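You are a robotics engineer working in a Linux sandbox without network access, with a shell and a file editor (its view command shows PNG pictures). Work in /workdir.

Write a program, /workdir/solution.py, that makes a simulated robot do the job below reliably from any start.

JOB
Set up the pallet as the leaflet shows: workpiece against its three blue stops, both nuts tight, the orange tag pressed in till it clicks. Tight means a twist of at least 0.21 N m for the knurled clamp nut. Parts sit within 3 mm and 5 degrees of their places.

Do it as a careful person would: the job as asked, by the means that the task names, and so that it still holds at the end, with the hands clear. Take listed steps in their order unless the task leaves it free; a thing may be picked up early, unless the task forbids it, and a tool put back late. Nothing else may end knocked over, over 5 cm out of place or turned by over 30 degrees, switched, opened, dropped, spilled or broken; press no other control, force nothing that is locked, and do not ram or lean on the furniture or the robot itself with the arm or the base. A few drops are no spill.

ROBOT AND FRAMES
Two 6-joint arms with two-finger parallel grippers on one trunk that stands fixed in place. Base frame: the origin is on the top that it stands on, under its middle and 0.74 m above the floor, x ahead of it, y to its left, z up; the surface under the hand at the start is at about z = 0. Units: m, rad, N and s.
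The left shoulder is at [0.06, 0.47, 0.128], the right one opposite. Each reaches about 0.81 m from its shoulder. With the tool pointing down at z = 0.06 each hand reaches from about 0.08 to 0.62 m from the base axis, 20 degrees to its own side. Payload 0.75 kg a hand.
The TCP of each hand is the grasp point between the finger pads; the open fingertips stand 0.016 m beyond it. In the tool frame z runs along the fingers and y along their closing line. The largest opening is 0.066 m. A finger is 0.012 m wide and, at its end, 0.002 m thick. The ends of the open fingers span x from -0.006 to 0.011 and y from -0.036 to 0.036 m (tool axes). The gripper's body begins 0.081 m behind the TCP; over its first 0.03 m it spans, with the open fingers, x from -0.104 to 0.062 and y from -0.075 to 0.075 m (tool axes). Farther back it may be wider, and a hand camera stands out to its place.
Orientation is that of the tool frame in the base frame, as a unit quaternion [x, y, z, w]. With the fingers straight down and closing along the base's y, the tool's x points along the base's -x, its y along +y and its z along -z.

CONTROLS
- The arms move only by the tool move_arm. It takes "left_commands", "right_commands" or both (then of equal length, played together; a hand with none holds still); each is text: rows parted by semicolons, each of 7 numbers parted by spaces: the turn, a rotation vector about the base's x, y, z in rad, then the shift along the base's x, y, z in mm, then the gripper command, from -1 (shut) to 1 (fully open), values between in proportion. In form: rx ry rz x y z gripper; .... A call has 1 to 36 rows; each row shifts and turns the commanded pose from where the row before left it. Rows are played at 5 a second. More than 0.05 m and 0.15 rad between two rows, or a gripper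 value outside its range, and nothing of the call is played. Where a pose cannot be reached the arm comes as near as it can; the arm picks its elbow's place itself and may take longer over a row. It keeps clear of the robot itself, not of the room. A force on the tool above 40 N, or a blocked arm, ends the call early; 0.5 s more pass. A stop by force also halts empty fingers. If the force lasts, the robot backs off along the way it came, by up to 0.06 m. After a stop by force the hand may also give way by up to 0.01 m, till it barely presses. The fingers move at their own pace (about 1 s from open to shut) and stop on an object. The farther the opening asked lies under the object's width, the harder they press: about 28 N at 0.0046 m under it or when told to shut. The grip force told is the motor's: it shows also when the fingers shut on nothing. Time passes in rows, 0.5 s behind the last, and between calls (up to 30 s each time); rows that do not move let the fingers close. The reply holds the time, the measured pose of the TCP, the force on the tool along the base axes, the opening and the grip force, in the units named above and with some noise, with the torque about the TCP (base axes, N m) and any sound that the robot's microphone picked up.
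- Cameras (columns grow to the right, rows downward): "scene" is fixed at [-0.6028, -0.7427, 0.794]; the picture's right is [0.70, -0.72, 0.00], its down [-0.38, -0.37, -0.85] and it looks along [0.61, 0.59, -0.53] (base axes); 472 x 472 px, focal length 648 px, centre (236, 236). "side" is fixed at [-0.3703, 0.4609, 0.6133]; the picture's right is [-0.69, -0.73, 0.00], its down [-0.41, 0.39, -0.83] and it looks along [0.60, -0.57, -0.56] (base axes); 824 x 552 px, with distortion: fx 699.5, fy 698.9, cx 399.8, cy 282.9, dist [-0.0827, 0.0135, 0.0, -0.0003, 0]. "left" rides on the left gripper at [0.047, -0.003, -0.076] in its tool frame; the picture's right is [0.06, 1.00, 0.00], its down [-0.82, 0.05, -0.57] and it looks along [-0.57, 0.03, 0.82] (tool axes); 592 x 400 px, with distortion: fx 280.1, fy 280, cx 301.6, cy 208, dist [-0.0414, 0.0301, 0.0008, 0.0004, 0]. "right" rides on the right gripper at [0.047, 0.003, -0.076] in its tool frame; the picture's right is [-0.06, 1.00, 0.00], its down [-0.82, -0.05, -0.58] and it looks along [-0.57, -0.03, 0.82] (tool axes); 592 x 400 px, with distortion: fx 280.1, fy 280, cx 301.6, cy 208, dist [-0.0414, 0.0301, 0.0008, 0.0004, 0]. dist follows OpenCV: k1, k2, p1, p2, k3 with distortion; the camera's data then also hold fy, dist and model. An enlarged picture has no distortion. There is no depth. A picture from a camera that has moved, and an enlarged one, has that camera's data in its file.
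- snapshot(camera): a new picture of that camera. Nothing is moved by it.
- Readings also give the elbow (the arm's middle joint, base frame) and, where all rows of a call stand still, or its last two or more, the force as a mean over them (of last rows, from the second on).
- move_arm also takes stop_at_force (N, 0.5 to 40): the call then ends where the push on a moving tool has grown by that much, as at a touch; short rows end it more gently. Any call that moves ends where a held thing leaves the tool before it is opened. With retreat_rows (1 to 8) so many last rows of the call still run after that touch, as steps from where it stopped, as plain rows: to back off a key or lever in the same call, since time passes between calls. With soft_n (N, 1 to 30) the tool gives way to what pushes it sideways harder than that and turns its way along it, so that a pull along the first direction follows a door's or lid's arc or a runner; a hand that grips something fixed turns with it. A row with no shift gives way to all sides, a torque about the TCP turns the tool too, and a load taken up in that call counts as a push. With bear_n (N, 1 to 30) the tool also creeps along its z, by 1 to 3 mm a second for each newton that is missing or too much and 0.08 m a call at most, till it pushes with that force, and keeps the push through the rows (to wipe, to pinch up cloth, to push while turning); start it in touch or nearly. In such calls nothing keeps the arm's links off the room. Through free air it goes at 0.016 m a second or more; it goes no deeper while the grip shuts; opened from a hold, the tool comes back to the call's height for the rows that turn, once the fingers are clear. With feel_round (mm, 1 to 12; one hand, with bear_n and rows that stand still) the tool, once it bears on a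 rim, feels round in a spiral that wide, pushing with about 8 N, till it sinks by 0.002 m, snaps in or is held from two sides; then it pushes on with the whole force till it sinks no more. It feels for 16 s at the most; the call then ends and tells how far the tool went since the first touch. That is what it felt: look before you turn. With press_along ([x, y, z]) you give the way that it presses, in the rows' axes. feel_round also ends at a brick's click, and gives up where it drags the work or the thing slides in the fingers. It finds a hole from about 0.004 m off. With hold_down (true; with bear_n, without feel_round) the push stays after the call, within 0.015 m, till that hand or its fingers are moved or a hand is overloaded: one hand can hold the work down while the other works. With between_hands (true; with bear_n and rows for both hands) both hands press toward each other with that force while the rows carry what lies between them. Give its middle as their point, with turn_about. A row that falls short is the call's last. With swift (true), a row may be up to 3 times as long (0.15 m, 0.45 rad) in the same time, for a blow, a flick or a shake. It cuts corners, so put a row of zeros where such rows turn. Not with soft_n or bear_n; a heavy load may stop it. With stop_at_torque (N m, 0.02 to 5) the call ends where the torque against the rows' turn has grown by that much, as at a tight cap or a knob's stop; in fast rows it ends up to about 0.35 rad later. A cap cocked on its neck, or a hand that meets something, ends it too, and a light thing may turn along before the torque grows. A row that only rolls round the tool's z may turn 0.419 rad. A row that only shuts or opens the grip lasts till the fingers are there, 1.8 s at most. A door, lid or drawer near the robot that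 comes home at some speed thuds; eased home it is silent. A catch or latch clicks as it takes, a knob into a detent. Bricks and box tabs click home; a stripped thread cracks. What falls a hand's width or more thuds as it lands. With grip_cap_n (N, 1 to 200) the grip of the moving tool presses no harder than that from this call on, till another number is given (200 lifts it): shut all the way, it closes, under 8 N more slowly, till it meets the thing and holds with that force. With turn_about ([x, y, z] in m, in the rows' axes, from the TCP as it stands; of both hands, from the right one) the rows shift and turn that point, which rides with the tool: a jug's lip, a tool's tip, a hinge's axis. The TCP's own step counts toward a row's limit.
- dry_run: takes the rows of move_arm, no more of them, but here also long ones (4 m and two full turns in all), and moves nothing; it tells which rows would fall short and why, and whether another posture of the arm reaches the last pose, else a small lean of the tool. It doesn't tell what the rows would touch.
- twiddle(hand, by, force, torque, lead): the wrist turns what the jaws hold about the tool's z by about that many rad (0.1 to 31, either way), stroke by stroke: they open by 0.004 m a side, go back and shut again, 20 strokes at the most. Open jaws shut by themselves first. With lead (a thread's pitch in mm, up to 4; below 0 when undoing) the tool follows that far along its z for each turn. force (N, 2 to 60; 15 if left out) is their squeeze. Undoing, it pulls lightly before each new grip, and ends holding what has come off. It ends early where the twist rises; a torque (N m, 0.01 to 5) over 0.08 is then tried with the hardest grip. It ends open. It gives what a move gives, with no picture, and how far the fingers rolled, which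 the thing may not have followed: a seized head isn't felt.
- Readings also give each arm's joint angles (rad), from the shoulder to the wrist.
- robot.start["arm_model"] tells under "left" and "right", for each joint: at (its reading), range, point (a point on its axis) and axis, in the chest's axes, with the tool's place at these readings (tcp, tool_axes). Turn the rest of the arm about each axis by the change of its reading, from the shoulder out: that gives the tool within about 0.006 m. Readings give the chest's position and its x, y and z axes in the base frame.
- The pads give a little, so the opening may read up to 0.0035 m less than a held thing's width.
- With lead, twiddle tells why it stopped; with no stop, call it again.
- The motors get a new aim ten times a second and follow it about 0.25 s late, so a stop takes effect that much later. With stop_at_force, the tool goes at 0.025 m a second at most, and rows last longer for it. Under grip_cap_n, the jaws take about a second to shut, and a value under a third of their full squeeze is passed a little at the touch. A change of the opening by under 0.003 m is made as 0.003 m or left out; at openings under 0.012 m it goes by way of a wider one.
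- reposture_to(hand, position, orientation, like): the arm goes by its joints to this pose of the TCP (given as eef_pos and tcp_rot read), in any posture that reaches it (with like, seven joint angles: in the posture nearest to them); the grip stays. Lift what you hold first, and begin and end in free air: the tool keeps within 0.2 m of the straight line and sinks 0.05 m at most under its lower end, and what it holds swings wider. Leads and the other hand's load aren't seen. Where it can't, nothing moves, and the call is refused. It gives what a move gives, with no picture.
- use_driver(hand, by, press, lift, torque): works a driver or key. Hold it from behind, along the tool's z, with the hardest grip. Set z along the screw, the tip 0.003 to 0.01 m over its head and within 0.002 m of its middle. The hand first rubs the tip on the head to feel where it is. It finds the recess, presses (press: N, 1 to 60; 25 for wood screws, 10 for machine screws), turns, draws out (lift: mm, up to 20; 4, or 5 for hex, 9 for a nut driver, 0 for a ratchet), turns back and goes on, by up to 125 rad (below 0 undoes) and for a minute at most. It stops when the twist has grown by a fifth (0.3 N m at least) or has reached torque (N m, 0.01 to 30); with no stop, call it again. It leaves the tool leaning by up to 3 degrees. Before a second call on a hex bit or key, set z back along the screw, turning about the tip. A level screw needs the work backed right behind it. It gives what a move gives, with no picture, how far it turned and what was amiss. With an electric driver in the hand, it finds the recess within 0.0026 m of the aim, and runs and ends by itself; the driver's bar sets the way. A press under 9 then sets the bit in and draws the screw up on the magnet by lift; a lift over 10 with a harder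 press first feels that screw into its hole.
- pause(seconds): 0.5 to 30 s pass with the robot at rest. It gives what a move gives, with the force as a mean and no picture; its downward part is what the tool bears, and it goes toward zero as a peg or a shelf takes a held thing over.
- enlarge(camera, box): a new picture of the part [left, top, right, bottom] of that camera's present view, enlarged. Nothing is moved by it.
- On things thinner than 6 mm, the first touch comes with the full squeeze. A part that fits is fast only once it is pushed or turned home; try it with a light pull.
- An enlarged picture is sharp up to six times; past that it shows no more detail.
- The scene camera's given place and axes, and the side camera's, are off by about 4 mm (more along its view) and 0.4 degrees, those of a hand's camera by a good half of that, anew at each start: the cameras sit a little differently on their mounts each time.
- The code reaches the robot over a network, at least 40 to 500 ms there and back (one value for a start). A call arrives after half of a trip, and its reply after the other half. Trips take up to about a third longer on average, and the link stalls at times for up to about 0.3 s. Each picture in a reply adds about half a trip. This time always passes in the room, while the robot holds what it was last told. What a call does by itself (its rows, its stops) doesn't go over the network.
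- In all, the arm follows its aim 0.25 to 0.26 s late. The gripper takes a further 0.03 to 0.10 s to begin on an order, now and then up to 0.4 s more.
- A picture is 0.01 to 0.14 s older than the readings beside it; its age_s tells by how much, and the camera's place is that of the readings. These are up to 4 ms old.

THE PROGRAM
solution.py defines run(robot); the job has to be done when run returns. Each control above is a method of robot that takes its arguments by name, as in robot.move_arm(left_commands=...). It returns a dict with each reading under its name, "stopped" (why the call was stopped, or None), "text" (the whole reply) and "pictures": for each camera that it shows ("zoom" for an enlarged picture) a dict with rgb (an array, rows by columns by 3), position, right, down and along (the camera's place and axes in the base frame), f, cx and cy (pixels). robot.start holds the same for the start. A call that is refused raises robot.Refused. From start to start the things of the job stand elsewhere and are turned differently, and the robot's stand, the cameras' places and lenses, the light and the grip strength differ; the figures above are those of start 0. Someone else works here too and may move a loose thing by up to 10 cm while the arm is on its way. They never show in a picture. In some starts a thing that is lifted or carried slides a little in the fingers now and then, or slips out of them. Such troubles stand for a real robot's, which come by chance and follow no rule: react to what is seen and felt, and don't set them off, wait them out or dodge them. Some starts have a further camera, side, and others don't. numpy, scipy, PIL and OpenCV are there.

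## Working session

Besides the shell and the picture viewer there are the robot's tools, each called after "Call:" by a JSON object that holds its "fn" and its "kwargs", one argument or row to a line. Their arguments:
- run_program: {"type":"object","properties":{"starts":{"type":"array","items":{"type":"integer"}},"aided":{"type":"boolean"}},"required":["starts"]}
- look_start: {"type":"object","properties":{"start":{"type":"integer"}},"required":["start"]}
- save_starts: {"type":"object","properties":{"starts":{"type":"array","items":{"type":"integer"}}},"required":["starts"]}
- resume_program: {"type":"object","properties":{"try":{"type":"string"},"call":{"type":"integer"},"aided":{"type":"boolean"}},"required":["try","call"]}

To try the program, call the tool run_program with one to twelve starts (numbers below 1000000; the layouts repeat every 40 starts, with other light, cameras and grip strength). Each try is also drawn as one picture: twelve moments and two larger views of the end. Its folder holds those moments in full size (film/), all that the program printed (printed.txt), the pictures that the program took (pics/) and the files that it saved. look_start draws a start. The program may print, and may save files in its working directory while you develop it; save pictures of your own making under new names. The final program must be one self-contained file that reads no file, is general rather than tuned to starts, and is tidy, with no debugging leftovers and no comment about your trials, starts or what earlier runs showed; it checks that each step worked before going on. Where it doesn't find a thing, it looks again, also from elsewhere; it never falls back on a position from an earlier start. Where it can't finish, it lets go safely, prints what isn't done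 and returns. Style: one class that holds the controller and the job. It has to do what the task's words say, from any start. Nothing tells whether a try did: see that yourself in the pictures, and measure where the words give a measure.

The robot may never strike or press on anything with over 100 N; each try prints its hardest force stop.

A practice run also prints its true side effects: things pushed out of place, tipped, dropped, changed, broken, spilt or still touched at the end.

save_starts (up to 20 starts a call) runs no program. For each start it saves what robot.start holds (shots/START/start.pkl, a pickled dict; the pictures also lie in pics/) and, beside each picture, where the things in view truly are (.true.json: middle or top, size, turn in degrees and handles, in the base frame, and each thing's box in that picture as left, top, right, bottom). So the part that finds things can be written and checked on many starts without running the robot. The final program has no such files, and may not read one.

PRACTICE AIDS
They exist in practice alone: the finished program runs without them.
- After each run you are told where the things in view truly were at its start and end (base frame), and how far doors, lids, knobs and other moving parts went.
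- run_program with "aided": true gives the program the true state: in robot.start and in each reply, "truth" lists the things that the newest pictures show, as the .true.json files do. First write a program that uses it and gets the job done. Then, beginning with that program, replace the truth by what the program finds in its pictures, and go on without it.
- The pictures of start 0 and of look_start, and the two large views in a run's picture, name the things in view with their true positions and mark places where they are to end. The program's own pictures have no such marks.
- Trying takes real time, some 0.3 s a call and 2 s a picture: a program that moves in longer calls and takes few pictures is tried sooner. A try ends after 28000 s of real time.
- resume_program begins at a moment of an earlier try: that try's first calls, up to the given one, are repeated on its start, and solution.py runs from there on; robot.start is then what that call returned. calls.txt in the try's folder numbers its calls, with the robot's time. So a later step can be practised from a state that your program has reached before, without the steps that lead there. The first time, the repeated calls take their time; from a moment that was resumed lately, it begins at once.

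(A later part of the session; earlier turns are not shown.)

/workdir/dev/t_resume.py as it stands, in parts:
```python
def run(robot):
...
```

Call:
{"fn": "run_program", "kwargs": {
  "starts": [1,2,3,5,6,7,8,11,12,13,17,18]
}}

```text
start 1: the program ran to its end; ended at 89 s after 52 calls; force stops 0; side effects: none; picture: runs/032_start1/film.png
truly, at the start (base frame, m): grid pallet middle [0.145, -0.04, 0.047], turned -90.0 degrees; rest pad middle [0.14, 0.254, 0.013], turned 175.0 degrees; rest pad middle [0.106, 0.175, 0.022], turned -90.0 degrees; rest pad middle [0.106, 0.129, 0.022], turned -90.0 degrees; stop pin middle [0.278, 0.215, 0.022], turned 4.0 degrees; stop pin middle [0.203, 0.097, 0.022], turned 154.0 degrees; stop pin middle [0.198, 0.129, 0.031], turned -90.0 degrees; heel post middle [0.237, 0.287, 0.009], turned -179.0 degrees; heel post middle [0.244, 0.175, 0.038], turned -90.0 degrees; datum ball middle [0.152, 0.221, 0.031], turned -90.0 degrees; datum ball middle [0.152, 0.175, 0.031], turned -90.0 degrees; aluminium workpiece middle [0.246, -0.303, 0.025], turned -104.0 degrees; strap clamp middle [0.155, -0.26, 0.019], turned -104.0 degrees; thick washer middle [0.096, -0.212, 0.023], turned -104.0 degrees; strap clamp middle [0.146, -0.298, 0.019], turned -104.0 degrees; thick washer middle [0.071, -0.313, 0.023], turned -104.0 degrees
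truly, at the end (base frame, m): grid pallet middle [0.145, -0.04, 0.047], turned -90.0 degrees; rest pad middle [0.14, 0.254, 0.013], turned 175.0 degrees; rest pad middle [0.106, 0.175, 0.022], turned -90.0 degrees; rest pad middle [0.106, 0.129, 0.022], turned -90.0 degrees; stop pin middle [0.278, 0.215, 0.022], turned 4.0 degrees; stop pin middle [0.203, 0.097, 0.022], turned 154.0 degrees; stop pin middle [0.198, 0.129, 0.031], turned -90.0 degrees; heel post middle [0.237, 0.287, 0.009], turned -179.0 degrees; heel post middle [0.244, 0.175, 0.038], turned -90.0 degrees; datum ball middle [0.152, 0.221, 0.031], turned -90.0 degrees; datum ball middle [0.152, 0.175, 0.031], turned -90.0 degrees; aluminium workpiece middle [0.246, -0.303, 0.025], turned -104.0 degrees; strap clamp middle [0.155, -0.26, 0.019], turned -104.0 degrees; thick washer middle [0.096, -0.212, 0.023], turned -104.0 degrees; strap clamp middle [0.146, -0.298, 0.019], turned -104.0 degrees; thick washer middle [0.071, -0.313, 0.023], turned -104.0 degrees

start 2: the program ran to its end; ended at 93 s after 52 calls; force stops 0; side effects: none; picture: runs/032_start2/film.png
truly, at the start (base frame, m): grid pallet middle [0.145, -0.04, 0.047], turned -90.0 degrees; rest pad middle [0.122, 0.253, 0.013], turned -2.0 degrees; rest pad middle [0.106, 0.175, 0.022], turned -90.0 degrees; rest pad middle [0.106, 0.129, 0.022], turned -90.0 degrees; stop pin middle [0.198, 0.221, 0.031], turned -90.0 degrees; stop pin middle [0.245, 0.072, 0.008], turned -180.0 degrees; stop pin middle [0.198, 0.129, 0.031], turned -90.0 degrees; heel post middle [0.31, 0.226, 0.009], turned -91.0 degrees; heel post middle [0.244, 0.175, 0.038], turned -90.0 degrees; datum ball middle [0.152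, 0.221, 0.031], turned -90.0 degrees; datum ball middle [0.152, 0.175, 0.031], turned -90.0 degrees; aluminium workpiece middle [0.266, -0.267, 0.025], turned -97.0 degrees; strap clamp middle [0.17, -0.235, 0.019], turned -97.0 degrees; thick washer middle [0.106, -0.195, 0.023], turned -97.0 degrees; strap clamp middle [0.196, -0.323, 0.019], turned -1.0 degrees; thick washer middle [0.093, -0.299, 0.023], turned -97.0 degrees
truly, at the end (base frame, m): grid pallet middle [0.145, -0.04, 0.047], turned -90.0 degrees; rest pad middle [0.122, 0.253, 0.013], turned -2.0 degrees; rest pad middle [0.106, 0.175, 0.022], turned -90.0 degrees; rest pad middle [0.106, 0.129, 0.022], turned -90.0 degrees; stop pin middle [0.198, 0.221, 0.031], turned -90.0 degrees; stop pin middle [0.245, 0.072, 0.008], turned -180.0 degrees; stop pin middle [0.198, 0.129, 0.031], turned -90.0 degrees; heel post middle [0.31, 0.226, 0.009], turned -91.0 degrees; heel post middle [0.244, 0.175, 0.038], turned -90.0 degrees; datum ball middle [0.152, 0.221, 0.031], turned -90.0 degrees; datum ball middle [0.152, 0.175, 0.031], turned -90.0 degrees; aluminium workpiece middle [0.266, -0.267, 0.025], turned -97.0 degrees; strap clamp middle [0.17, -0.235, 0.019], turned -97.0 degrees; thick washer middle [0.106, -0.195, 0.023], turned -97.0 degrees; strap clamp middle [0.196, -0.323, 0.019], turned -1.0 degrees; thick washer middle [0.093, -0.299, 0.023], turned -97.0 degrees

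start 3: the program ran to its end; ended at 97 s after 52 calls; force stops 0; side effects: none; picture: runs/032_start3/film.png
truly, at the start (base frame, m): grid pallet middle [0.145, -0.04, 0.047], turned -90.0 degrees; rest pad middle [0.106, 0.221, 0.022], turned -90.0 degrees; rest pad middle [0.106, 0.175, 0.022], turned -90.0 degrees; rest pad middle [0.106, 0.129, 0.022], turned -90.0 degrees; stop pin middle [0.168, 0.255, 0.022], turned 176.0 degrees; stop pin middle [0.23, 0.098, 0.022], turned 161.0 degrees; stop pin middle [0.186, 0.089, 0.018], turned 50.0 degrees; heel post middle [0.28, 0.134, 0.03], turned 109.0 degrees; heel post middle [0.244, 0.175, 0.038], turned -90.0 degrees; datum ball middle [0.152, 0.221, 0.031], turned -90.0 degrees; datum ball middle [0.073, 0.145, 0.022], turned -98.0 degrees; aluminium workpiece middle [0.257, -0.279, 0.025], turned -97.0 degrees; strap clamp middle [0.161, -0.247, 0.019], turned -97.0 degrees; thick washer middle [0.096, -0.207, 0.023], turned -97.0 degrees; strap clamp middle [0.156, -0.287, 0.019], turned -97.0 degrees; thick washer middle [0.084, -0.31, 0.023], turned -97.0 degrees
truly, at the end (base frame, m): grid pallet middle [0.145, -0.04, 0.047], turned -90.0 degrees; rest pad middle [0.106, 0.221, 0.022], turned -90.0 degrees; rest pad middle [0.106, 0.175, 0.022], turned -90.0 degrees; rest pad middle [0.106, 0.129, 0.022], turned -90.0 degrees; stop pin middle [0.168, 0.255, 0.022], turned 176.0 degrees; stop pin middle [0.23, 0.098, 0.022], turned 161.0 degrees; stop pin middle [0.186, 0.089, 0.018], turned 50.0 degrees; heel post middle [0.28, 0.134, 0.03], turned 109.0 degrees; heel post middle [0.244, 0.175, 0.038], turned -90.0 degrees; datum ball middle [0.152, 0.221, 0.031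], turned -90.0 degrees; datum ball middle [0.073, 0.145, 0.022], turned -98.0 degrees; aluminium workpiece middle [0.257, -0.279, 0.025], turned -97.0 degrees; strap clamp middle [0.161, -0.247, 0.019], turned -97.0 degrees; thick washer middle [0.096, -0.207, 0.023], turned -97.0 degrees; strap clamp middle [0.156, -0.287, 0.019], turned -97.0 degrees; thick washer middle [0.084, -0.31, 0.023], turned -97.0 degrees

start 5: the program ran to its end; ended at 96 s after 52 calls; force stops 0; side effects: none; picture: runs/032_start5/film.png
truly, at the start (base frame, m): grid pallet middle [0.145, -0.04, 0.047], turned -90.0 degrees; rest pad middle [0.089, 0.255, 0.013], turned 17.0 degrees; rest pad middle [0.052, 0.145, 0.01], turned 86.0 degrees; rest pad middle [0.106, 0.129, 0.022], turned -90.0 degrees; stop pin middle [0.278, 0.185, 0.022], turned 138.0 degrees; stop pin middle [0.198, 0.175, 0.031], turned -90.0 degrees; stop pin middle [0.072, 0.106, 0.022], turned -99.0 degrees; heel post middle [0.308, 0.227, 0.009], turned 84.0 degrees; heel post middle [0.244, 0.175, 0.038], turned -90.0 degrees; datum ball middle [0.113, 0.097, 0.022], turned -2.0 degrees; datum ball middle [0.211, 0.091, 0.008], turned -121.0 degrees; aluminium workpiece middle [0.19, -0.265, 0.025], turned -92.0 degrees; strap clamp middle [0.091, -0.242, 0.019], turned -92.0 degrees; thick washer middle [0.023, -0.208, 0.023], turned -92.0 degrees; strap clamp middle [0.09, -0.282, 0.019], turned -92.0 degrees; thick washer middle [0.02, -0.312, 0.023], turned -92.0 degrees
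truly, at the end (base frame, m): grid pallet middle [0.145, -0.04, 0.047], turned -90.0 degrees; rest pad middle [0.089, 0.255, 0.013], turned 17.0 degrees; rest pad middle [0.052, 0.145, 0.01], turned 86.0 degrees; rest pad middle [0.106, 0.129, 0.022], turned -90.0 degrees; stop pin middle [0.278, 0.185, 0.022], turned 138.0 degrees; stop pin middle [0.198, 0.175, 0.031], turned -90.0 degrees; stop pin middle [0.072, 0.106, 0.022], turned -99.0 degrees; heel post middle [0.308, 0.227, 0.009], turned 84.0 degrees; heel post middle [0.244, 0.175, 0.038], turned -90.0 degrees; datum ball middle [0.113, 0.097, 0.022], turned -2.0 degrees; datum ball middle [0.211, 0.091, 0.008], turned -121.0 degrees; aluminium workpiece middle [0.19, -0.265, 0.025], turned -92.0 degrees; strap clamp middle [0.091, -0.242, 0.019], turned -92.0 degrees; thick washer middle [0.023, -0.208, 0.023], turned -92.0 degrees; strap clamp middle [0.09, -0.282, 0.019], turned -92.0 degrees; thick washer middle [0.02, -0.312, 0.023], turned -92.0 degrees

start 6: the program ran to its end; ended at 99 s after 52 calls; force stops 0; side effects: none; picture: runs/032_start6/film.png
truly, at the start (base frame, m): grid pallet middle [0.145, -0.04, 0.047], turned -90.0 degrees; rest pad middle [0.286, 0.057, 0.013], turned 5.0 degrees; rest pad middle [0.106, 0.175, 0.022], turned -90.0 degrees; rest pad middle [0.106, 0.129, 0.022], turned -90.0 degrees; stop pin middle [0.279, 0.153, 0.022], turned 96.0 degrees; stop pin middle [0.198, 0.175, 0.031], turned -90.0 degrees; stop pin middle [0.198, 0.129, 0.031], turned -90.0 degrees; heel post middle [0.208, 0.255, 0.03], turned -95.0 degrees; heel post middle [0.244, 0.175, 0.038], turned -90.0 degrees; datum ball middle [0.152, 0.221, 0.031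], turned -90.0 degrees; datum ball middle [0.152, 0.175, 0.031], turned -90.0 degrees; aluminium workpiece middle [0.244, -0.247, 0.025], turned -80.0 degrees; strap clamp middle [0.143, -0.244, 0.019], turned -80.0 degrees; thick washer middle [0.07, -0.224, 0.023], turned -80.0 degrees; strap clamp middle [0.15, -0.283, 0.019], turned -80.0 degrees; thick washer middle [0.087, -0.326, 0.023], turned -80.0 degrees
truly, at the end (base frame, m): grid pallet middle [0.145, -0.04, 0.047], turned -90.0 degrees; rest pad middle [0.286, 0.057, 0.013], turned 5.0 degrees; rest pad middle [0.106, 0.175, 0.022], turned -90.0 degrees; rest pad middle [0.106, 0.129, 0.022], turned -90.0 degrees; stop pin middle [0.279, 0.153, 0.022], turned 96.0 degrees; stop pin middle [0.198, 0.175, 0.031], turned -90.0 degrees; stop pin middle [0.198, 0.129, 0.031], turned -90.0 degrees; heel post middle [0.208, 0.255, 0.03], turned -95.0 degrees; heel post middle [0.244, 0.175, 0.038], turned -90.0 degrees; datum ball middle [0.152, 0.221, 0.031], turned -90.0 degrees; datum ball middle [0.152, 0.175, 0.031], turned -90.0 degrees; aluminium workpiece middle [0.244, -0.247, 0.025], turned -80.0 degrees; strap clamp middle [0.143, -0.244, 0.019], turned -80.0 degrees; thick washer middle [0.07, -0.224, 0.023], turned -80.0 degrees; strap clamp middle [0.15, -0.283, 0.019], turned -80.0 degrees; thick washer middle [0.087, -0.326, 0.023], turned -80.0 degrees

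start 7: the program ran to its end; ended at 92 s after 52 calls; force stops 0; side effects: none; picture: runs/032_start7/film.png
truly, at the start (base frame, m): grid pallet middle [0.145, -0.04, 0.047], turned -90.0 degrees; rest pad middle [0.03, 0.224, 0.013], turned -10.0 degrees; rest pad middle [0.027, 0.118, 0.013], turned 84.0 degrees; rest pad middle [0.106, 0.129, 0.022], turned -90.0 degrees; stop pin middle [0.146, 0.271, 0.008], turned -3.0 degrees; stop pin middle [0.198, 0.175, 0.031], turned -90.0 degrees; stop pin middle [0.198, 0.129, 0.031], turned -90.0 degrees; heel post middle [0.244, 0.221, 0.038], turned -90.0 degrees; heel post middle [0.244, 0.175, 0.038], turned -90.0 degrees; datum ball middle [0.277, 0.101, 0.022], turned -102.0 degrees; datum ball middle [0.152, 0.175, 0.031], turned -90.0 degrees; aluminium workpiece middle [0.263, -0.282, 0.025], turned -102.0 degrees; strap clamp middle [0.171, -0.241, 0.019], turned -102.0 degrees; thick washer middle [0.11, -0.195, 0.023], turned -102.0 degrees; strap clamp middle [0.162, -0.28, 0.019], turned -102.0 degrees; thick washer middle [0.088, -0.297, 0.023], turned -102.0 degrees
truly, at the end (base frame, m): grid pallet middle [0.145, -0.04, 0.047], turned -90.0 degrees; rest pad middle [0.03, 0.224, 0.013], turned -10.0 degrees; rest pad middle [0.027, 0.118, 0.013], turned 84.0 degrees; rest pad middle [0.106, 0.129, 0.022], turned -90.0 degrees; stop pin middle [0.146, 0.271, 0.008], turned -3.0 degrees; stop pin middle [0.198, 0.175, 0.031], turned -90.0 degrees; stop pin middle [0.198, 0.129, 0.031], turned -90.0 degrees; heel post middle [0.244, 0.221, 0.038], turned -90.0 degrees; heel post middle [0.244, 0.175, 0.038], turned -90.0 degrees; datum ball middle [0.277, 0.101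, 0.022], turned -102.0 degrees; datum ball middle [0.152, 0.175, 0.031], turned -90.0 degrees; aluminium workpiece middle [0.263, -0.282, 0.025], turned -102.0 degrees; strap clamp middle [0.171, -0.241, 0.019], turned -102.0 degrees; thick washer middle [0.11, -0.195, 0.023], turned -102.0 degrees; strap clamp middle [0.162, -0.28, 0.019], turned -102.0 degrees; thick washer middle [0.088, -0.297, 0.023], turned -102.0 degrees

start 8: the program ran to its end; ended at 94 s after 52 calls; force stops 0; side effects: none; picture: runs/032_start8/film.png
truly, at the start (base frame, m): grid pallet middle [0.145, -0.04, 0.047], turned -90.0 degrees; rest pad middle [0.077, 0.293, 0.013], turned 105.0 degrees; rest pad middle [0.106, 0.175, 0.022], turned -90.0 degrees; rest pad middle [0.108, 0.084, 0.01], turned -4.0 degrees; stop pin middle [0.28, 0.221, 0.022], turned -112.0 degrees; stop pin middle [0.198, 0.175, 0.031], turned -90.0 degrees; stop pin middle [0.072, 0.14, 0.022], turned -24.0 degrees; heel post middle [0.244, 0.221, 0.038], turned -90.0 degrees; heel post middle [0.244, 0.175, 0.038], turned -90.0 degrees; datum ball middle [0.152, 0.221, 0.031], turned -90.0 degrees; datum ball middle [0.152, 0.175, 0.031], turned -90.0 degrees; aluminium workpiece middle [0.271, -0.27, 0.025], turned -96.0 degrees; strap clamp middle [0.175, -0.239, 0.019], turned -96.0 degrees; thick washer middle [0.109, -0.2, 0.023], turned -96.0 degrees; strap clamp middle [0.17, -0.279, 0.019], turned -96.0 degrees; thick washer middle [0.098, -0.303, 0.023], turned -96.0 degrees
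truly, at the end (base frame, m): grid pallet middle [0.145, -0.04, 0.047], turned -90.0 degrees; rest pad middle [0.077, 0.293, 0.013], turned 105.0 degrees; rest pad middle [0.106, 0.175, 0.022], turned -90.0 degrees; rest pad middle [0.108, 0.084, 0.01], turned -4.0 degrees; stop pin middle [0.28, 0.221, 0.022], turned -112.0 degrees; stop pin middle [0.198, 0.175, 0.031], turned -90.0 degrees; stop pin middle [0.072, 0.14, 0.022], turned -24.0 degrees; heel post middle [0.244, 0.221, 0.038], turned -90.0 degrees; heel post middle [0.244, 0.175, 0.038], turned -90.0 degrees; datum ball middle [0.152, 0.221, 0.031], turned -90.0 degrees; datum ball middle [0.152, 0.175, 0.031], turned -90.0 degrees; aluminium workpiece middle [0.271, -0.27, 0.025], turned -96.0 degrees; strap clamp middle [0.175, -0.239, 0.019], turned -96.0 degrees; thick washer middle [0.109, -0.2, 0.023], turned -96.0 degrees; strap clamp middle [0.17, -0.279, 0.019], turned -96.0 degrees; thick washer middle [0.098, -0.303, 0.023], turned -96.0 degrees

start 11: the program ran to its end; ended at 101 s after 52 calls; force stops 0; side effects: none; picture: runs/032_start11/film.png
truly, at the start (base frame, m): grid pallet middle [0.145, -0.04, 0.047], turned -90.0 degrees; rest pad middle [0.106, 0.221, 0.022], turned -90.0 degrees; rest pad middle [0.106, 0.175, 0.022], turned -90.0 degrees; rest pad middle [0.248, 0.05, 0.013], turned -121.0 degrees; stop pin middle [0.278, 0.164, 0.022], turned -158.0 degrees; stop pin middle [0.198, 0.175, 0.031], turned -90.0 degrees; stop pin middle [0.198, 0.129, 0.031], turned -90.0 degrees; heel post middle [0.171, 0.255, 0.03], turned -56.0 degrees; heel post middle [0.244, 0.175, 0.038], turned -90.0 degrees; datum ball middle [0.152, 0.221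, 0.031], turned -90.0 degrees; datum ball middle [0.152, 0.175, 0.031], turned -90.0 degrees; aluminium workpiece middle [0.249, -0.257, 0.025], turned -90.0 degrees; strap clamp middle [0.15, -0.237, 0.019], turned -90.0 degrees; thick washer middle [0.081, -0.206, 0.023], turned -90.0 degrees; strap clamp middle [0.192, -0.321, 0.019], turned -179.0 degrees; thick washer middle [0.082, -0.31, 0.023], turned -90.0 degrees
truly, at the end (base frame, m): grid pallet middle [0.145, -0.04, 0.047], turned -90.0 degrees; rest pad middle [0.106, 0.221, 0.022], turned -90.0 degrees; rest pad middle [0.106, 0.175, 0.022], turned -90.0 degrees; rest pad middle [0.248, 0.05, 0.013], turned -121.0 degrees; stop pin middle [0.278, 0.164, 0.022], turned -158.0 degrees; stop pin middle [0.198, 0.175, 0.031], turned -90.0 degrees; stop pin middle [0.198, 0.129, 0.031], turned -90.0 degrees; heel post middle [0.171, 0.255, 0.03], turned -56.0 degrees; heel post middle [0.244, 0.175, 0.038], turned -90.0 degrees; datum ball middle [0.152, 0.221, 0.031], turned -90.0 degrees; datum ball middle [0.152, 0.175, 0.031], turned -90.0 degrees; aluminium workpiece middle [0.249, -0.257, 0.025], turned -90.0 degrees; strap clamp middle [0.15, -0.237, 0.019], turned -90.0 degrees; thick washer middle [0.081, -0.206, 0.023], turned -90.0 degrees; strap clamp middle [0.192, -0.321, 0.019], turned -179.0 degrees; thick washer middle [0.082, -0.31, 0.023], turned -90.0 degrees

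start 12: the program ran to its end; ended at 86 s after 52 calls; force stops 0; side effects: none; picture: runs/032_start12/film.png
truly, at the start (base frame, m): grid pallet middle [0.145, -0.04, 0.047], turned -90.0 degrees; rest pad middle [0.106, 0.221, 0.022], turned -90.0 degrees; rest pad middle [0.106, 0.175, 0.022], turned -90.0 degrees; rest pad middle [0.03, 0.176, 0.013], turned -5.0 degrees; stop pin middle [0.278, 0.246, 0.022], turned -127.0 degrees; stop pin middle [0.198, 0.175, 0.031], turned -90.0 degrees; stop pin middle [0.245, 0.073, 0.008], turned 179.0 degrees; heel post middle [0.306, 0.208, 0.009], turned -88.0 degrees; heel post middle [0.244, 0.175, 0.038], turned -90.0 degrees; datum ball middle [0.152, 0.221, 0.031], turned -90.0 degrees; datum ball middle [0.152, 0.175, 0.031], turned -90.0 degrees; aluminium workpiece middle [0.258, -0.295, 0.025], turned -103.0 degrees; strap clamp middle [0.166, -0.252, 0.019], turned -103.0 degrees; thick washer middle [0.106, -0.205, 0.023], turned -103.0 degrees; strap clamp middle [0.157, -0.291, 0.019], turned -103.0 degrees; thick washer middle [0.082, -0.306, 0.023], turned -103.0 degrees
truly, at the end (base frame, m): grid pallet middle [0.145, -0.04, 0.047], turned -90.0 degrees; rest pad middle [0.106, 0.221, 0.022], turned -90.0 degrees; rest pad middle [0.106, 0.175, 0.022], turned -90.0 degrees; rest pad middle [0.03, 0.176, 0.013], turned -5.0 degrees; stop pin middle [0.278, 0.246, 0.022], turned -127.0 degrees; stop pin middle [0.198, 0.175, 0.031], turned -90.0 degrees; stop pin middle [0.245, 0.073, 0.008], turned 179.0 degrees; heel post middle [0.306, 0.208, 0.009], turned -88.0 degrees; heel post middle [0.244, 0.175, 0.038], turned -90.0 degrees; datum ball middle [0.152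, 0.221, 0.031], turned -90.0 degrees; datum ball middle [0.152, 0.175, 0.031], turned -90.0 degrees; aluminium workpiece middle [0.258, -0.295, 0.025], turned -103.0 degrees; strap clamp middle [0.166, -0.252, 0.019], turned -103.0 degrees; thick washer middle [0.106, -0.205, 0.023], turned -103.0 degrees; strap clamp middle [0.157, -0.291, 0.019], turned -103.0 degrees; thick washer middle [0.082, -0.306, 0.023], turned -103.0 degrees

start 13: the program ran to its end; ended at 108 s after 52 calls; force stops 0; side effects: none; picture: runs/032_start13/film.png
truly, at the start (base frame, m): grid pallet middle [0.145, -0.04, 0.047], turned -90.0 degrees; rest pad middle [0.106, 0.221, 0.022], turned -90.0 degrees; rest pad middle [0.106, 0.175, 0.022], turned -90.0 degrees; rest pad middle [0.106, 0.129, 0.022], turned -90.0 degrees; stop pin middle [0.198, 0.221, 0.031], turned -90.0 degrees; stop pin middle [0.198, 0.175, 0.031], turned -90.0 degrees; stop pin middle [0.255, 0.077, 0.008], turned 177.0 degrees; heel post middle [0.25, 0.252, 0.03], turned 126.0 degrees; heel post middle [0.201, 0.098, 0.03], turned 27.0 degrees; datum ball middle [0.07, 0.223, 0.022], turned 8.0 degrees; datum ball middle [0.152, 0.175, 0.031], turned -90.0 degrees; aluminium workpiece middle [0.2, -0.242, 0.025], turned -86.0 degrees; strap clamp middle [0.1, -0.229, 0.019], turned -86.0 degrees; thick washer middle [0.029, -0.202, 0.023], turned -86.0 degrees; strap clamp middle [0.103, -0.269, 0.019], turned -86.0 degrees; thick washer middle [0.036, -0.306, 0.023], turned -86.0 degrees
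truly, at the end (base frame, m): grid pallet middle [0.145, -0.04, 0.047], turned -90.0 degrees; rest pad middle [0.106, 0.221, 0.022], turned -90.0 degrees; rest pad middle [0.106, 0.175, 0.022], turned -90.0 degrees; rest pad middle [0.106, 0.129, 0.022], turned -90.0 degrees; stop pin middle [0.198, 0.221, 0.031], turned -90.0 degrees; stop pin middle [0.198, 0.175, 0.031], turned -90.0 degrees; stop pin middle [0.255, 0.077, 0.008], turned 177.0 degrees; heel post middle [0.25, 0.252, 0.03], turned 126.0 degrees; heel post middle [0.201, 0.098, 0.03], turned 27.0 degrees; datum ball middle [0.07, 0.223, 0.022], turned 8.0 degrees; datum ball middle [0.152, 0.175, 0.031], turned -90.0 degrees; aluminium workpiece middle [0.2, -0.242, 0.025], turned -86.0 degrees; strap clamp middle [0.1, -0.229, 0.019], turned -86.0 degrees; thick washer middle [0.029, -0.202, 0.023], turned -86.0 degrees; strap clamp middle [0.103, -0.269, 0.019], turned -86.0 degrees; thick washer middle [0.036, -0.306, 0.023], turned -86.0 degrees

start 17: the program ran to its end; ended at 91 s after 52 calls; force stops 0; side effects: none; picture: runs/032_start17/film.png
truly, at the start (base frame, m): grid pallet middle [0.145, -0.04, 0.047], turned -90.0 degrees; rest pad middle [0.106, 0.221, 0.022], turned -90.0 degrees; rest pad middle [0.106, 0.175, 0.022], turned -90.0 degrees; rest pad middle [0.099, 0.086, 0.01], turned -135.0 degrees; stop pin middle [0.139, 0.253, 0.022], turned 29.0 degrees; stop pin middle [0.247, 0.075, 0.008], turned 22.0 degrees; stop pin middle [0.198, 0.129, 0.031], turned -90.0 degrees; heel post middle [0.072, 0.254, 0.03], turned -168.0 degrees; heel post middle [0.244, 0.175, 0.038], turned -90.0 degrees; datum ball middle [0.24, 0.253, 0.022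], turned -136.0 degrees; datum ball middle [0.152, 0.175, 0.031], turned -90.0 degrees; aluminium workpiece middle [0.267, -0.25, 0.025], turned -89.0 degrees; strap clamp middle [0.168, -0.231, 0.019], turned -89.0 degrees; thick washer middle [0.098, -0.2, 0.023], turned -89.0 degrees; strap clamp middle [0.168, -0.271, 0.019], turned -89.0 degrees; thick washer middle [0.099, -0.304, 0.023], turned -89.0 degrees
truly, at the end (base frame, m): grid pallet middle [0.145, -0.04, 0.047], turned -90.0 degrees; rest pad middle [0.106, 0.221, 0.022], turned -90.0 degrees; rest pad middle [0.106, 0.175, 0.022], turned -90.0 degrees; rest pad middle [0.099, 0.086, 0.01], turned -135.0 degrees; stop pin middle [0.139, 0.253, 0.022], turned 29.0 degrees; stop pin middle [0.247, 0.075, 0.008], turned 22.0 degrees; stop pin middle [0.198, 0.129, 0.031], turned -90.0 degrees; heel post middle [0.072, 0.254, 0.03], turned -168.0 degrees; heel post middle [0.244, 0.175, 0.038], turned -90.0 degrees; datum ball middle [0.24, 0.253, 0.022], turned -136.0 degrees; datum ball middle [0.152, 0.175, 0.031], turned -90.0 degrees; aluminium workpiece middle [0.267, -0.25, 0.025], turned -89.0 degrees; strap clamp middle [0.168, -0.231, 0.019], turned -89.0 degrees; thick washer middle [0.098, -0.2, 0.023], turned -89.0 degrees; strap clamp middle [0.168, -0.271, 0.019], turned -89.0 degrees; thick washer middle [0.099, -0.304, 0.023], turned -89.0 degrees

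start 18: the program ran to its end; ended at 105 s after 52 calls; force stops 0; side effects: none; picture: runs/032_start18/film.png
truly, at the start (base frame, m): grid pallet middle [0.145, -0.04, 0.047], turned -90.0 degrees; rest pad middle [0.106, 0.221, 0.022], turned -90.0 degrees; rest pad middle [0.106, 0.175, 0.022], turned -90.0 degrees; rest pad middle [0.01, 0.118, 0.009], turned 128.0 degrees; stop pin middle [0.235, 0.275, 0.008], turned 179.0 degrees; stop pin middle [0.249, 0.083, 0.008], turned 33.0 degrees; stop pin middle [0.198, 0.129, 0.031], turned -90.0 degrees; heel post middle [0.244, 0.221, 0.038], turned -90.0 degrees; heel post middle [0.244, 0.175, 0.038], turned -90.0 degrees; datum ball middle [0.28, 0.146, 0.022], turned -74.0 degrees; datum ball middle [0.152, 0.175, 0.031], turned -90.0 degrees; aluminium workpiece middle [0.266, -0.286, 0.025], turned 88.0 degrees; strap clamp middle [0.177, -0.238, 0.019], turned -94.0 degrees; thick washer middle [0.11, -0.202, 0.023], turned -94.0 degrees; strap clamp middle [0.174, -0.278, 0.019], turned -94.0 degrees; thick washer middle [0.103, -0.306, 0.023], turned -94.0 degrees
truly, at the end (base frame, m): grid pallet middle [0.145, -0.04, 0.047], turned -90.0 degrees; rest pad middle [0.106, 0.221, 0.022], turned -90.0 degrees; rest pad middle [0.106, 0.175, 0.022], turned -90.0 degrees; rest pad middle [0.01, 0.118, 0.009], turned 128.0 degrees; stop pin middle [0.235, 0.275, 0.008], turned 179.0 degrees; stop pin middle [0.249, 0.083, 0.008], turned 33.0 degrees; stop pin middle [0.198, 0.129, 0.031], turned -90.0 degrees; heel post middle [0.244, 0.221, 0.038], turned -90.0 degrees; heel post middle [0.244, 0.175, 0.038], turned -90.0 degrees; datum ball middle [0.28, 0.146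, 0.022], turned -74.0 degrees; datum ball middle [0.152, 0.175, 0.031], turned -90.0 degrees; aluminium workpiece middle [0.266, -0.286, 0.025], turned 88.0 degrees; strap clamp middle [0.177, -0.238, 0.019], turned -94.0 degrees; thick washer middle [0.11, -0.202, 0.023], turned -94.0 degrees; strap clamp middle [0.174, -0.278, 0.019], turned -94.0 degrees; thick washer middle [0.103, -0.306, 0.023], turned -94.0 degrees
```

```bash
cd /workdir; ls -d runs/03[1-9]*| tr '\n' ' '; for d in runs/031* runs/032_start1 runs/032_start18; do ls -la --time-style=full-iso $d/cp*pkl $d/log.pkl | awk '{print $7,$9}'; done
```

```text
runs/031_start9 runs/032_start1 runs/032_start11 runs/032_start12 runs/032_start13 runs/032_start17 runs/032_start18 runs/032_start2 runs/032_start3 runs/032_start5 runs/032_start6 runs/032_start7 runs/032_start8 21:29:01.121822834 runs/031_start9/cp571.pkl
21:31:07.866454211 runs/031_start9/cp615.pkl
21:38:12.762435129 runs/031_start9/cp711.pkl
21:40:04.506430111 runs/031_start9/cp744.pkl
21:41:14.182426982 runs/031_start9/cp773.pkl
21:41:18.906426770 runs/031_start9/log.pkl
21:48:11.398408245 runs/032_start1/cp52.pkl
21:48:11.402269615 runs/032_start1/log.pkl
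21:47:53.302409058 runs/032_start18/cp52.pkl
21:47:53.304939880 runs/032_start18/log.pkl
```

```bash
cd /workdir
grep -v " pallet \| refit \| hold " runs/031_start9/trace.txt | cut -c1-150 | awk 'NR<=62 || NR>105'
```

```text
471 t0 choice right 2.9 [[-0.    0.   -1.  ] [-1.73  1.   22.  ]] [[  -0.      0.     -1.  ] [ 167.69 -199.85   35.  ]]
477 t717 grip right nut 30 27.799999999999997 45.00396470808444
479 t718 placing right 0.8 [[-0.92 -0.39 -0.01] [ 0.01 -0.   -1.  ]]
488 t730 peck nut [ 0.03 -0.08] [ 0.14  0.23 -6.18] [1.3, 4.5, 1.3]
490 t731 down [0.35 0.38 8.78] 0.19609900291682522 [0.9, 3.0, -0.3]
494 t734 misfit nut [ 0.24  0.75 -0.01  0.56  0.18  8.07]
494 t734 stroke right 5.4
497 t742 misfit nut [ 0.17 -0.14 -0.01 -0.35 -0.06  8.35]
501 t750 twist 0.06 2.696 [209.75 -94.66 107.83] [1.2, -0.1, 6.8] 28.0
505 t755 misfit nut [ 0.59  0.85  0.   -0.44  0.32  7.95]
509 t763 twist -0.0 2.703 [209.94 -94.89 107.3 ] [-1.9, -2.9, 2.0] 27.5
513 t768 misfit nut [ 0.5   0.64 -0.   -0.62  0.02  6.13]
517 t776 twist 0.03 2.723 [209.65 -93.96 106.19] [1.8, 2.1, -0.6] 27.2
521 t780 misfit nut [ 0.71  0.76  0.   -0.57 -0.02  4.95]
525 t788 twist 0.04 2.723 [209.45 -93.35 105.53] [1.3, 4.4, 0.1] 27.2
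529 t793 misfit nut [-0.38 -0.01 -0.01 -0.31 -0.06  3.87]
533 t801 twist 0.03 2.752 [209.54 -93.84 104.25] [-0.6, -3.0, 2.1] 27.8
537 t806 misfit nut [ 0.63  0.93  0.   -0.49 -0.19  2.2 ]
541 t814 twist 0.07 2.771 [209.6  -94.74 101.22] [2.8, 3.8, 0.0] 28.0
545 t819 misfit nut [-0.33  0.41 -0.01 -0.34  0.    1.24]
550 t828 twist 0.07 2.762 [209.53 -94.25 101.52] [-1.4, -3.3, 2.3] 27.2
554 t833 misfit nut [ 0.44  1.16  0.   -0.32 -0.25 -0.33]
558 t838 !! stopped in row 3 (right hand): the torque grew by the amount asked; the commanded pose is now the measured one
558 t838 snug stopped in row 3 (right hand): the torque grew by the amount asked; the commanded pose is now the measured one
558 t838 twist -0.22 -2.129 [210.11 -94.19 100.73] [0.4, 0.3, 0.4] 27.2
559 t839 twist 0.21 -2.058 [210.04 -94.17 100.66] [-1.0, -1.3, 0.7] 27.2
560 t840 twist 0.31 -1.966 [209.85 -94.17 100.66] [0.6, -1.0, 1.3] 27.2
561 t842 twist 0.32 -1.869 [210.04 -94.17 100.66] [0.9, 0.1, -0.3] 27.5
562 t843 twist 0.29 -1.767 [211.4  -94.27 100.64] [1.3, -0.5, 0.6] 27.8
563 t844 twist 0.16 -1.663 [212.69 -94.95 100.65] [1.0, -0.4, -0.6] 27.5
564 t845 twist 0.18 -1.558 [213.69 -95.74 100.48] [1.7, -0.5, -0.1] 27.0
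565 t847 twist 0.22 -1.463 [214.72 -96.63 100.82] [1.5, -1.8, 0.6] 27.0
566 t848 twist 0.35 -1.372 [215.62 -97.33 100.65] [1.8, -4.4, -0.6] 26.2
567 t849 twist 0.48 -1.275 [215.54 -98.14 100.88] [1.9, -4.6, 4.1] 26.2
571 t852 misfit nut [-0.3   0.04 -0.02 -0.46  0.31 -1.32]
571 t852 CP done nut
571 t852 choice right 3.5 [[-0.12 -0.12 -0.98] [-0.16 -0.16 22.2 ]] [[  -0.14   -0.11   -0.98] [ 111.14 -317.19   35.2 ]]
577 t862 grip right nut 30 28.0 42.859986067441824
579 t864 placing right 0.9 [[ 0.3  -0.94 -0.17] [-0.05  0.17 -0.98]]
588 t876 peck nut [ 0.02 -0.33] [-0.23 -0.43 -2.26] [1.0, 2.3, 6.8]
597 t886 peck nut [ 0.24 -0.21] [ 0.75 -1.73 -1.01] [0.3, 0.5, 8.5]
605 t895 peck nut [ 0.08 -0.04] [ 0.57 -0.84 -2.09] [-1.0, 2.2, 6.3]
613 t903 peck nut [0.11 0.18] [ 0.31 -2.32 -3.56] [-2.5, 1.8, 5.9]
615 t905 CP mishap the nut won't go in
618 t909 placing right 0.8 [[ 0.85 -0.53  0.03] [ 0.03 -0.01 -1.  ]]
627 t920 peck nut [ 0.15 -0.09] [-0.27  0.4  -6.29] [0.7, 3.4, 5.6]
629 t922 down [-0.31  0.47  8.8 ] 0.48142710480750556 [-1.3, 3.3, 0.9]
633 t925 misfit nut [-0.12  0.16  0.01  0.14  0.04  8.28]
633 t925 stroke right 5.4
636 t929 misfit nut [ 0.79  0.48  0.   -0.26 -0.37  8.77]
640 t937 twist 0.08 2.681 [149.8  -97.72 108.6 ] [1.6, -0.4, 6.1] 28.0
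644 t942 misfit nut [ 0.37  0.59 -0.01 -0.19 -0.16  7.73]
648 t950 twist 0.01 2.69 [150.17 -98.02 105.95] [0.6, -3.4, 3.4] 28.0
652 t955 misfit nut [ 0.66  0.14  0.   -0.19 -0.05  6.68]
656 t963 twist 0.05 2.7 [150.36 -99.44 106.77] [0.9, 1.7, -0.2] 27.2
660 t968 misfit nut [-0.36 -0.22 -0.   -0.08 -0.13  5.2 ]
664 t975 twist 0.04 2.731 [149.73 -97.38 105.07] [1.2, -3.8, -0.3] 27.2
668 t980 misfit nut [ 0.16 -0.01 -0.01 -0.03 -0.01  4.14]
673 t990 twist 0.06 2.716 [149.5  -97.39 104.3 ] [-0.6, 3.4, -0.2] 28.0
677 t994 misfit nut [ 0.55  0.54 -0.   -0.11  0.06  2.91]
681 t1002 twist 0.05 2.726 [149.91 -97.28 103.72] [-2.0, -3.0, 0.4] 28.0
685 t1007 misfit nut [ 0.24  0.8  -0.01 -0.31  0.06  1.36]
```

```bash
cd /workdir; wc -l src/*.py dev/*.py
```

```text
   197 src/m1_geom.py
   176 src/m2_shapes.py
   129 src/m3_things.py
   267 src/m4_sight.py
   118 src/m5_room.py
   151 src/m6_find.py
   363 src/m8_job.py
   466 src/m9_steps.py
    59 dev/a1.py
    40 dev/a10.py
    22 dev/a11.py
     7 dev/a2.py
    10 dev/a3.py
    18 dev/a4.py
    17 dev/a5.py
    13 dev/a6.py
    12 dev/a7.py
    18 dev/a8.py
    33 dev/a9.py
    21 dev/b1.py
    22 dev/b2.py
    40 dev/b3.py
    31 dev/base0.py
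    11 dev/cal2.py
    24 dev/d1.py
    16 dev/d2.py
    25 dev/dims.py
     8 dev/e1.py
     4 dev/e2.py
     7 dev/e3.py
     7 dev/e4.py
    20 dev/e5.py
     6 dev/e6.py
    12 dev/e7.py
     8 dev/ed.py
    26 dev/fake.py
    25 dev/kin.py
    99 dev/lib.py
    36 dev/lib2.py
   118 dev/old_m1.py
    15 dev/plot.py
    21 dev/prof.py
    50 dev/spy.py
    12 dev/t1.py
    18 dev/t2.py
    21 dev/t2_nut.py
    17 dev/t3.py
    78 dev/t_data.py
    28 dev/t_fric.py
     2 dev/t_full.py
    26 dev/t_ik.py
     8 dev/t_resume.py
    11 dev/t_sur2.py
     2 dev/t_survey.py
    10 dev/truth.py
  3001 total
```

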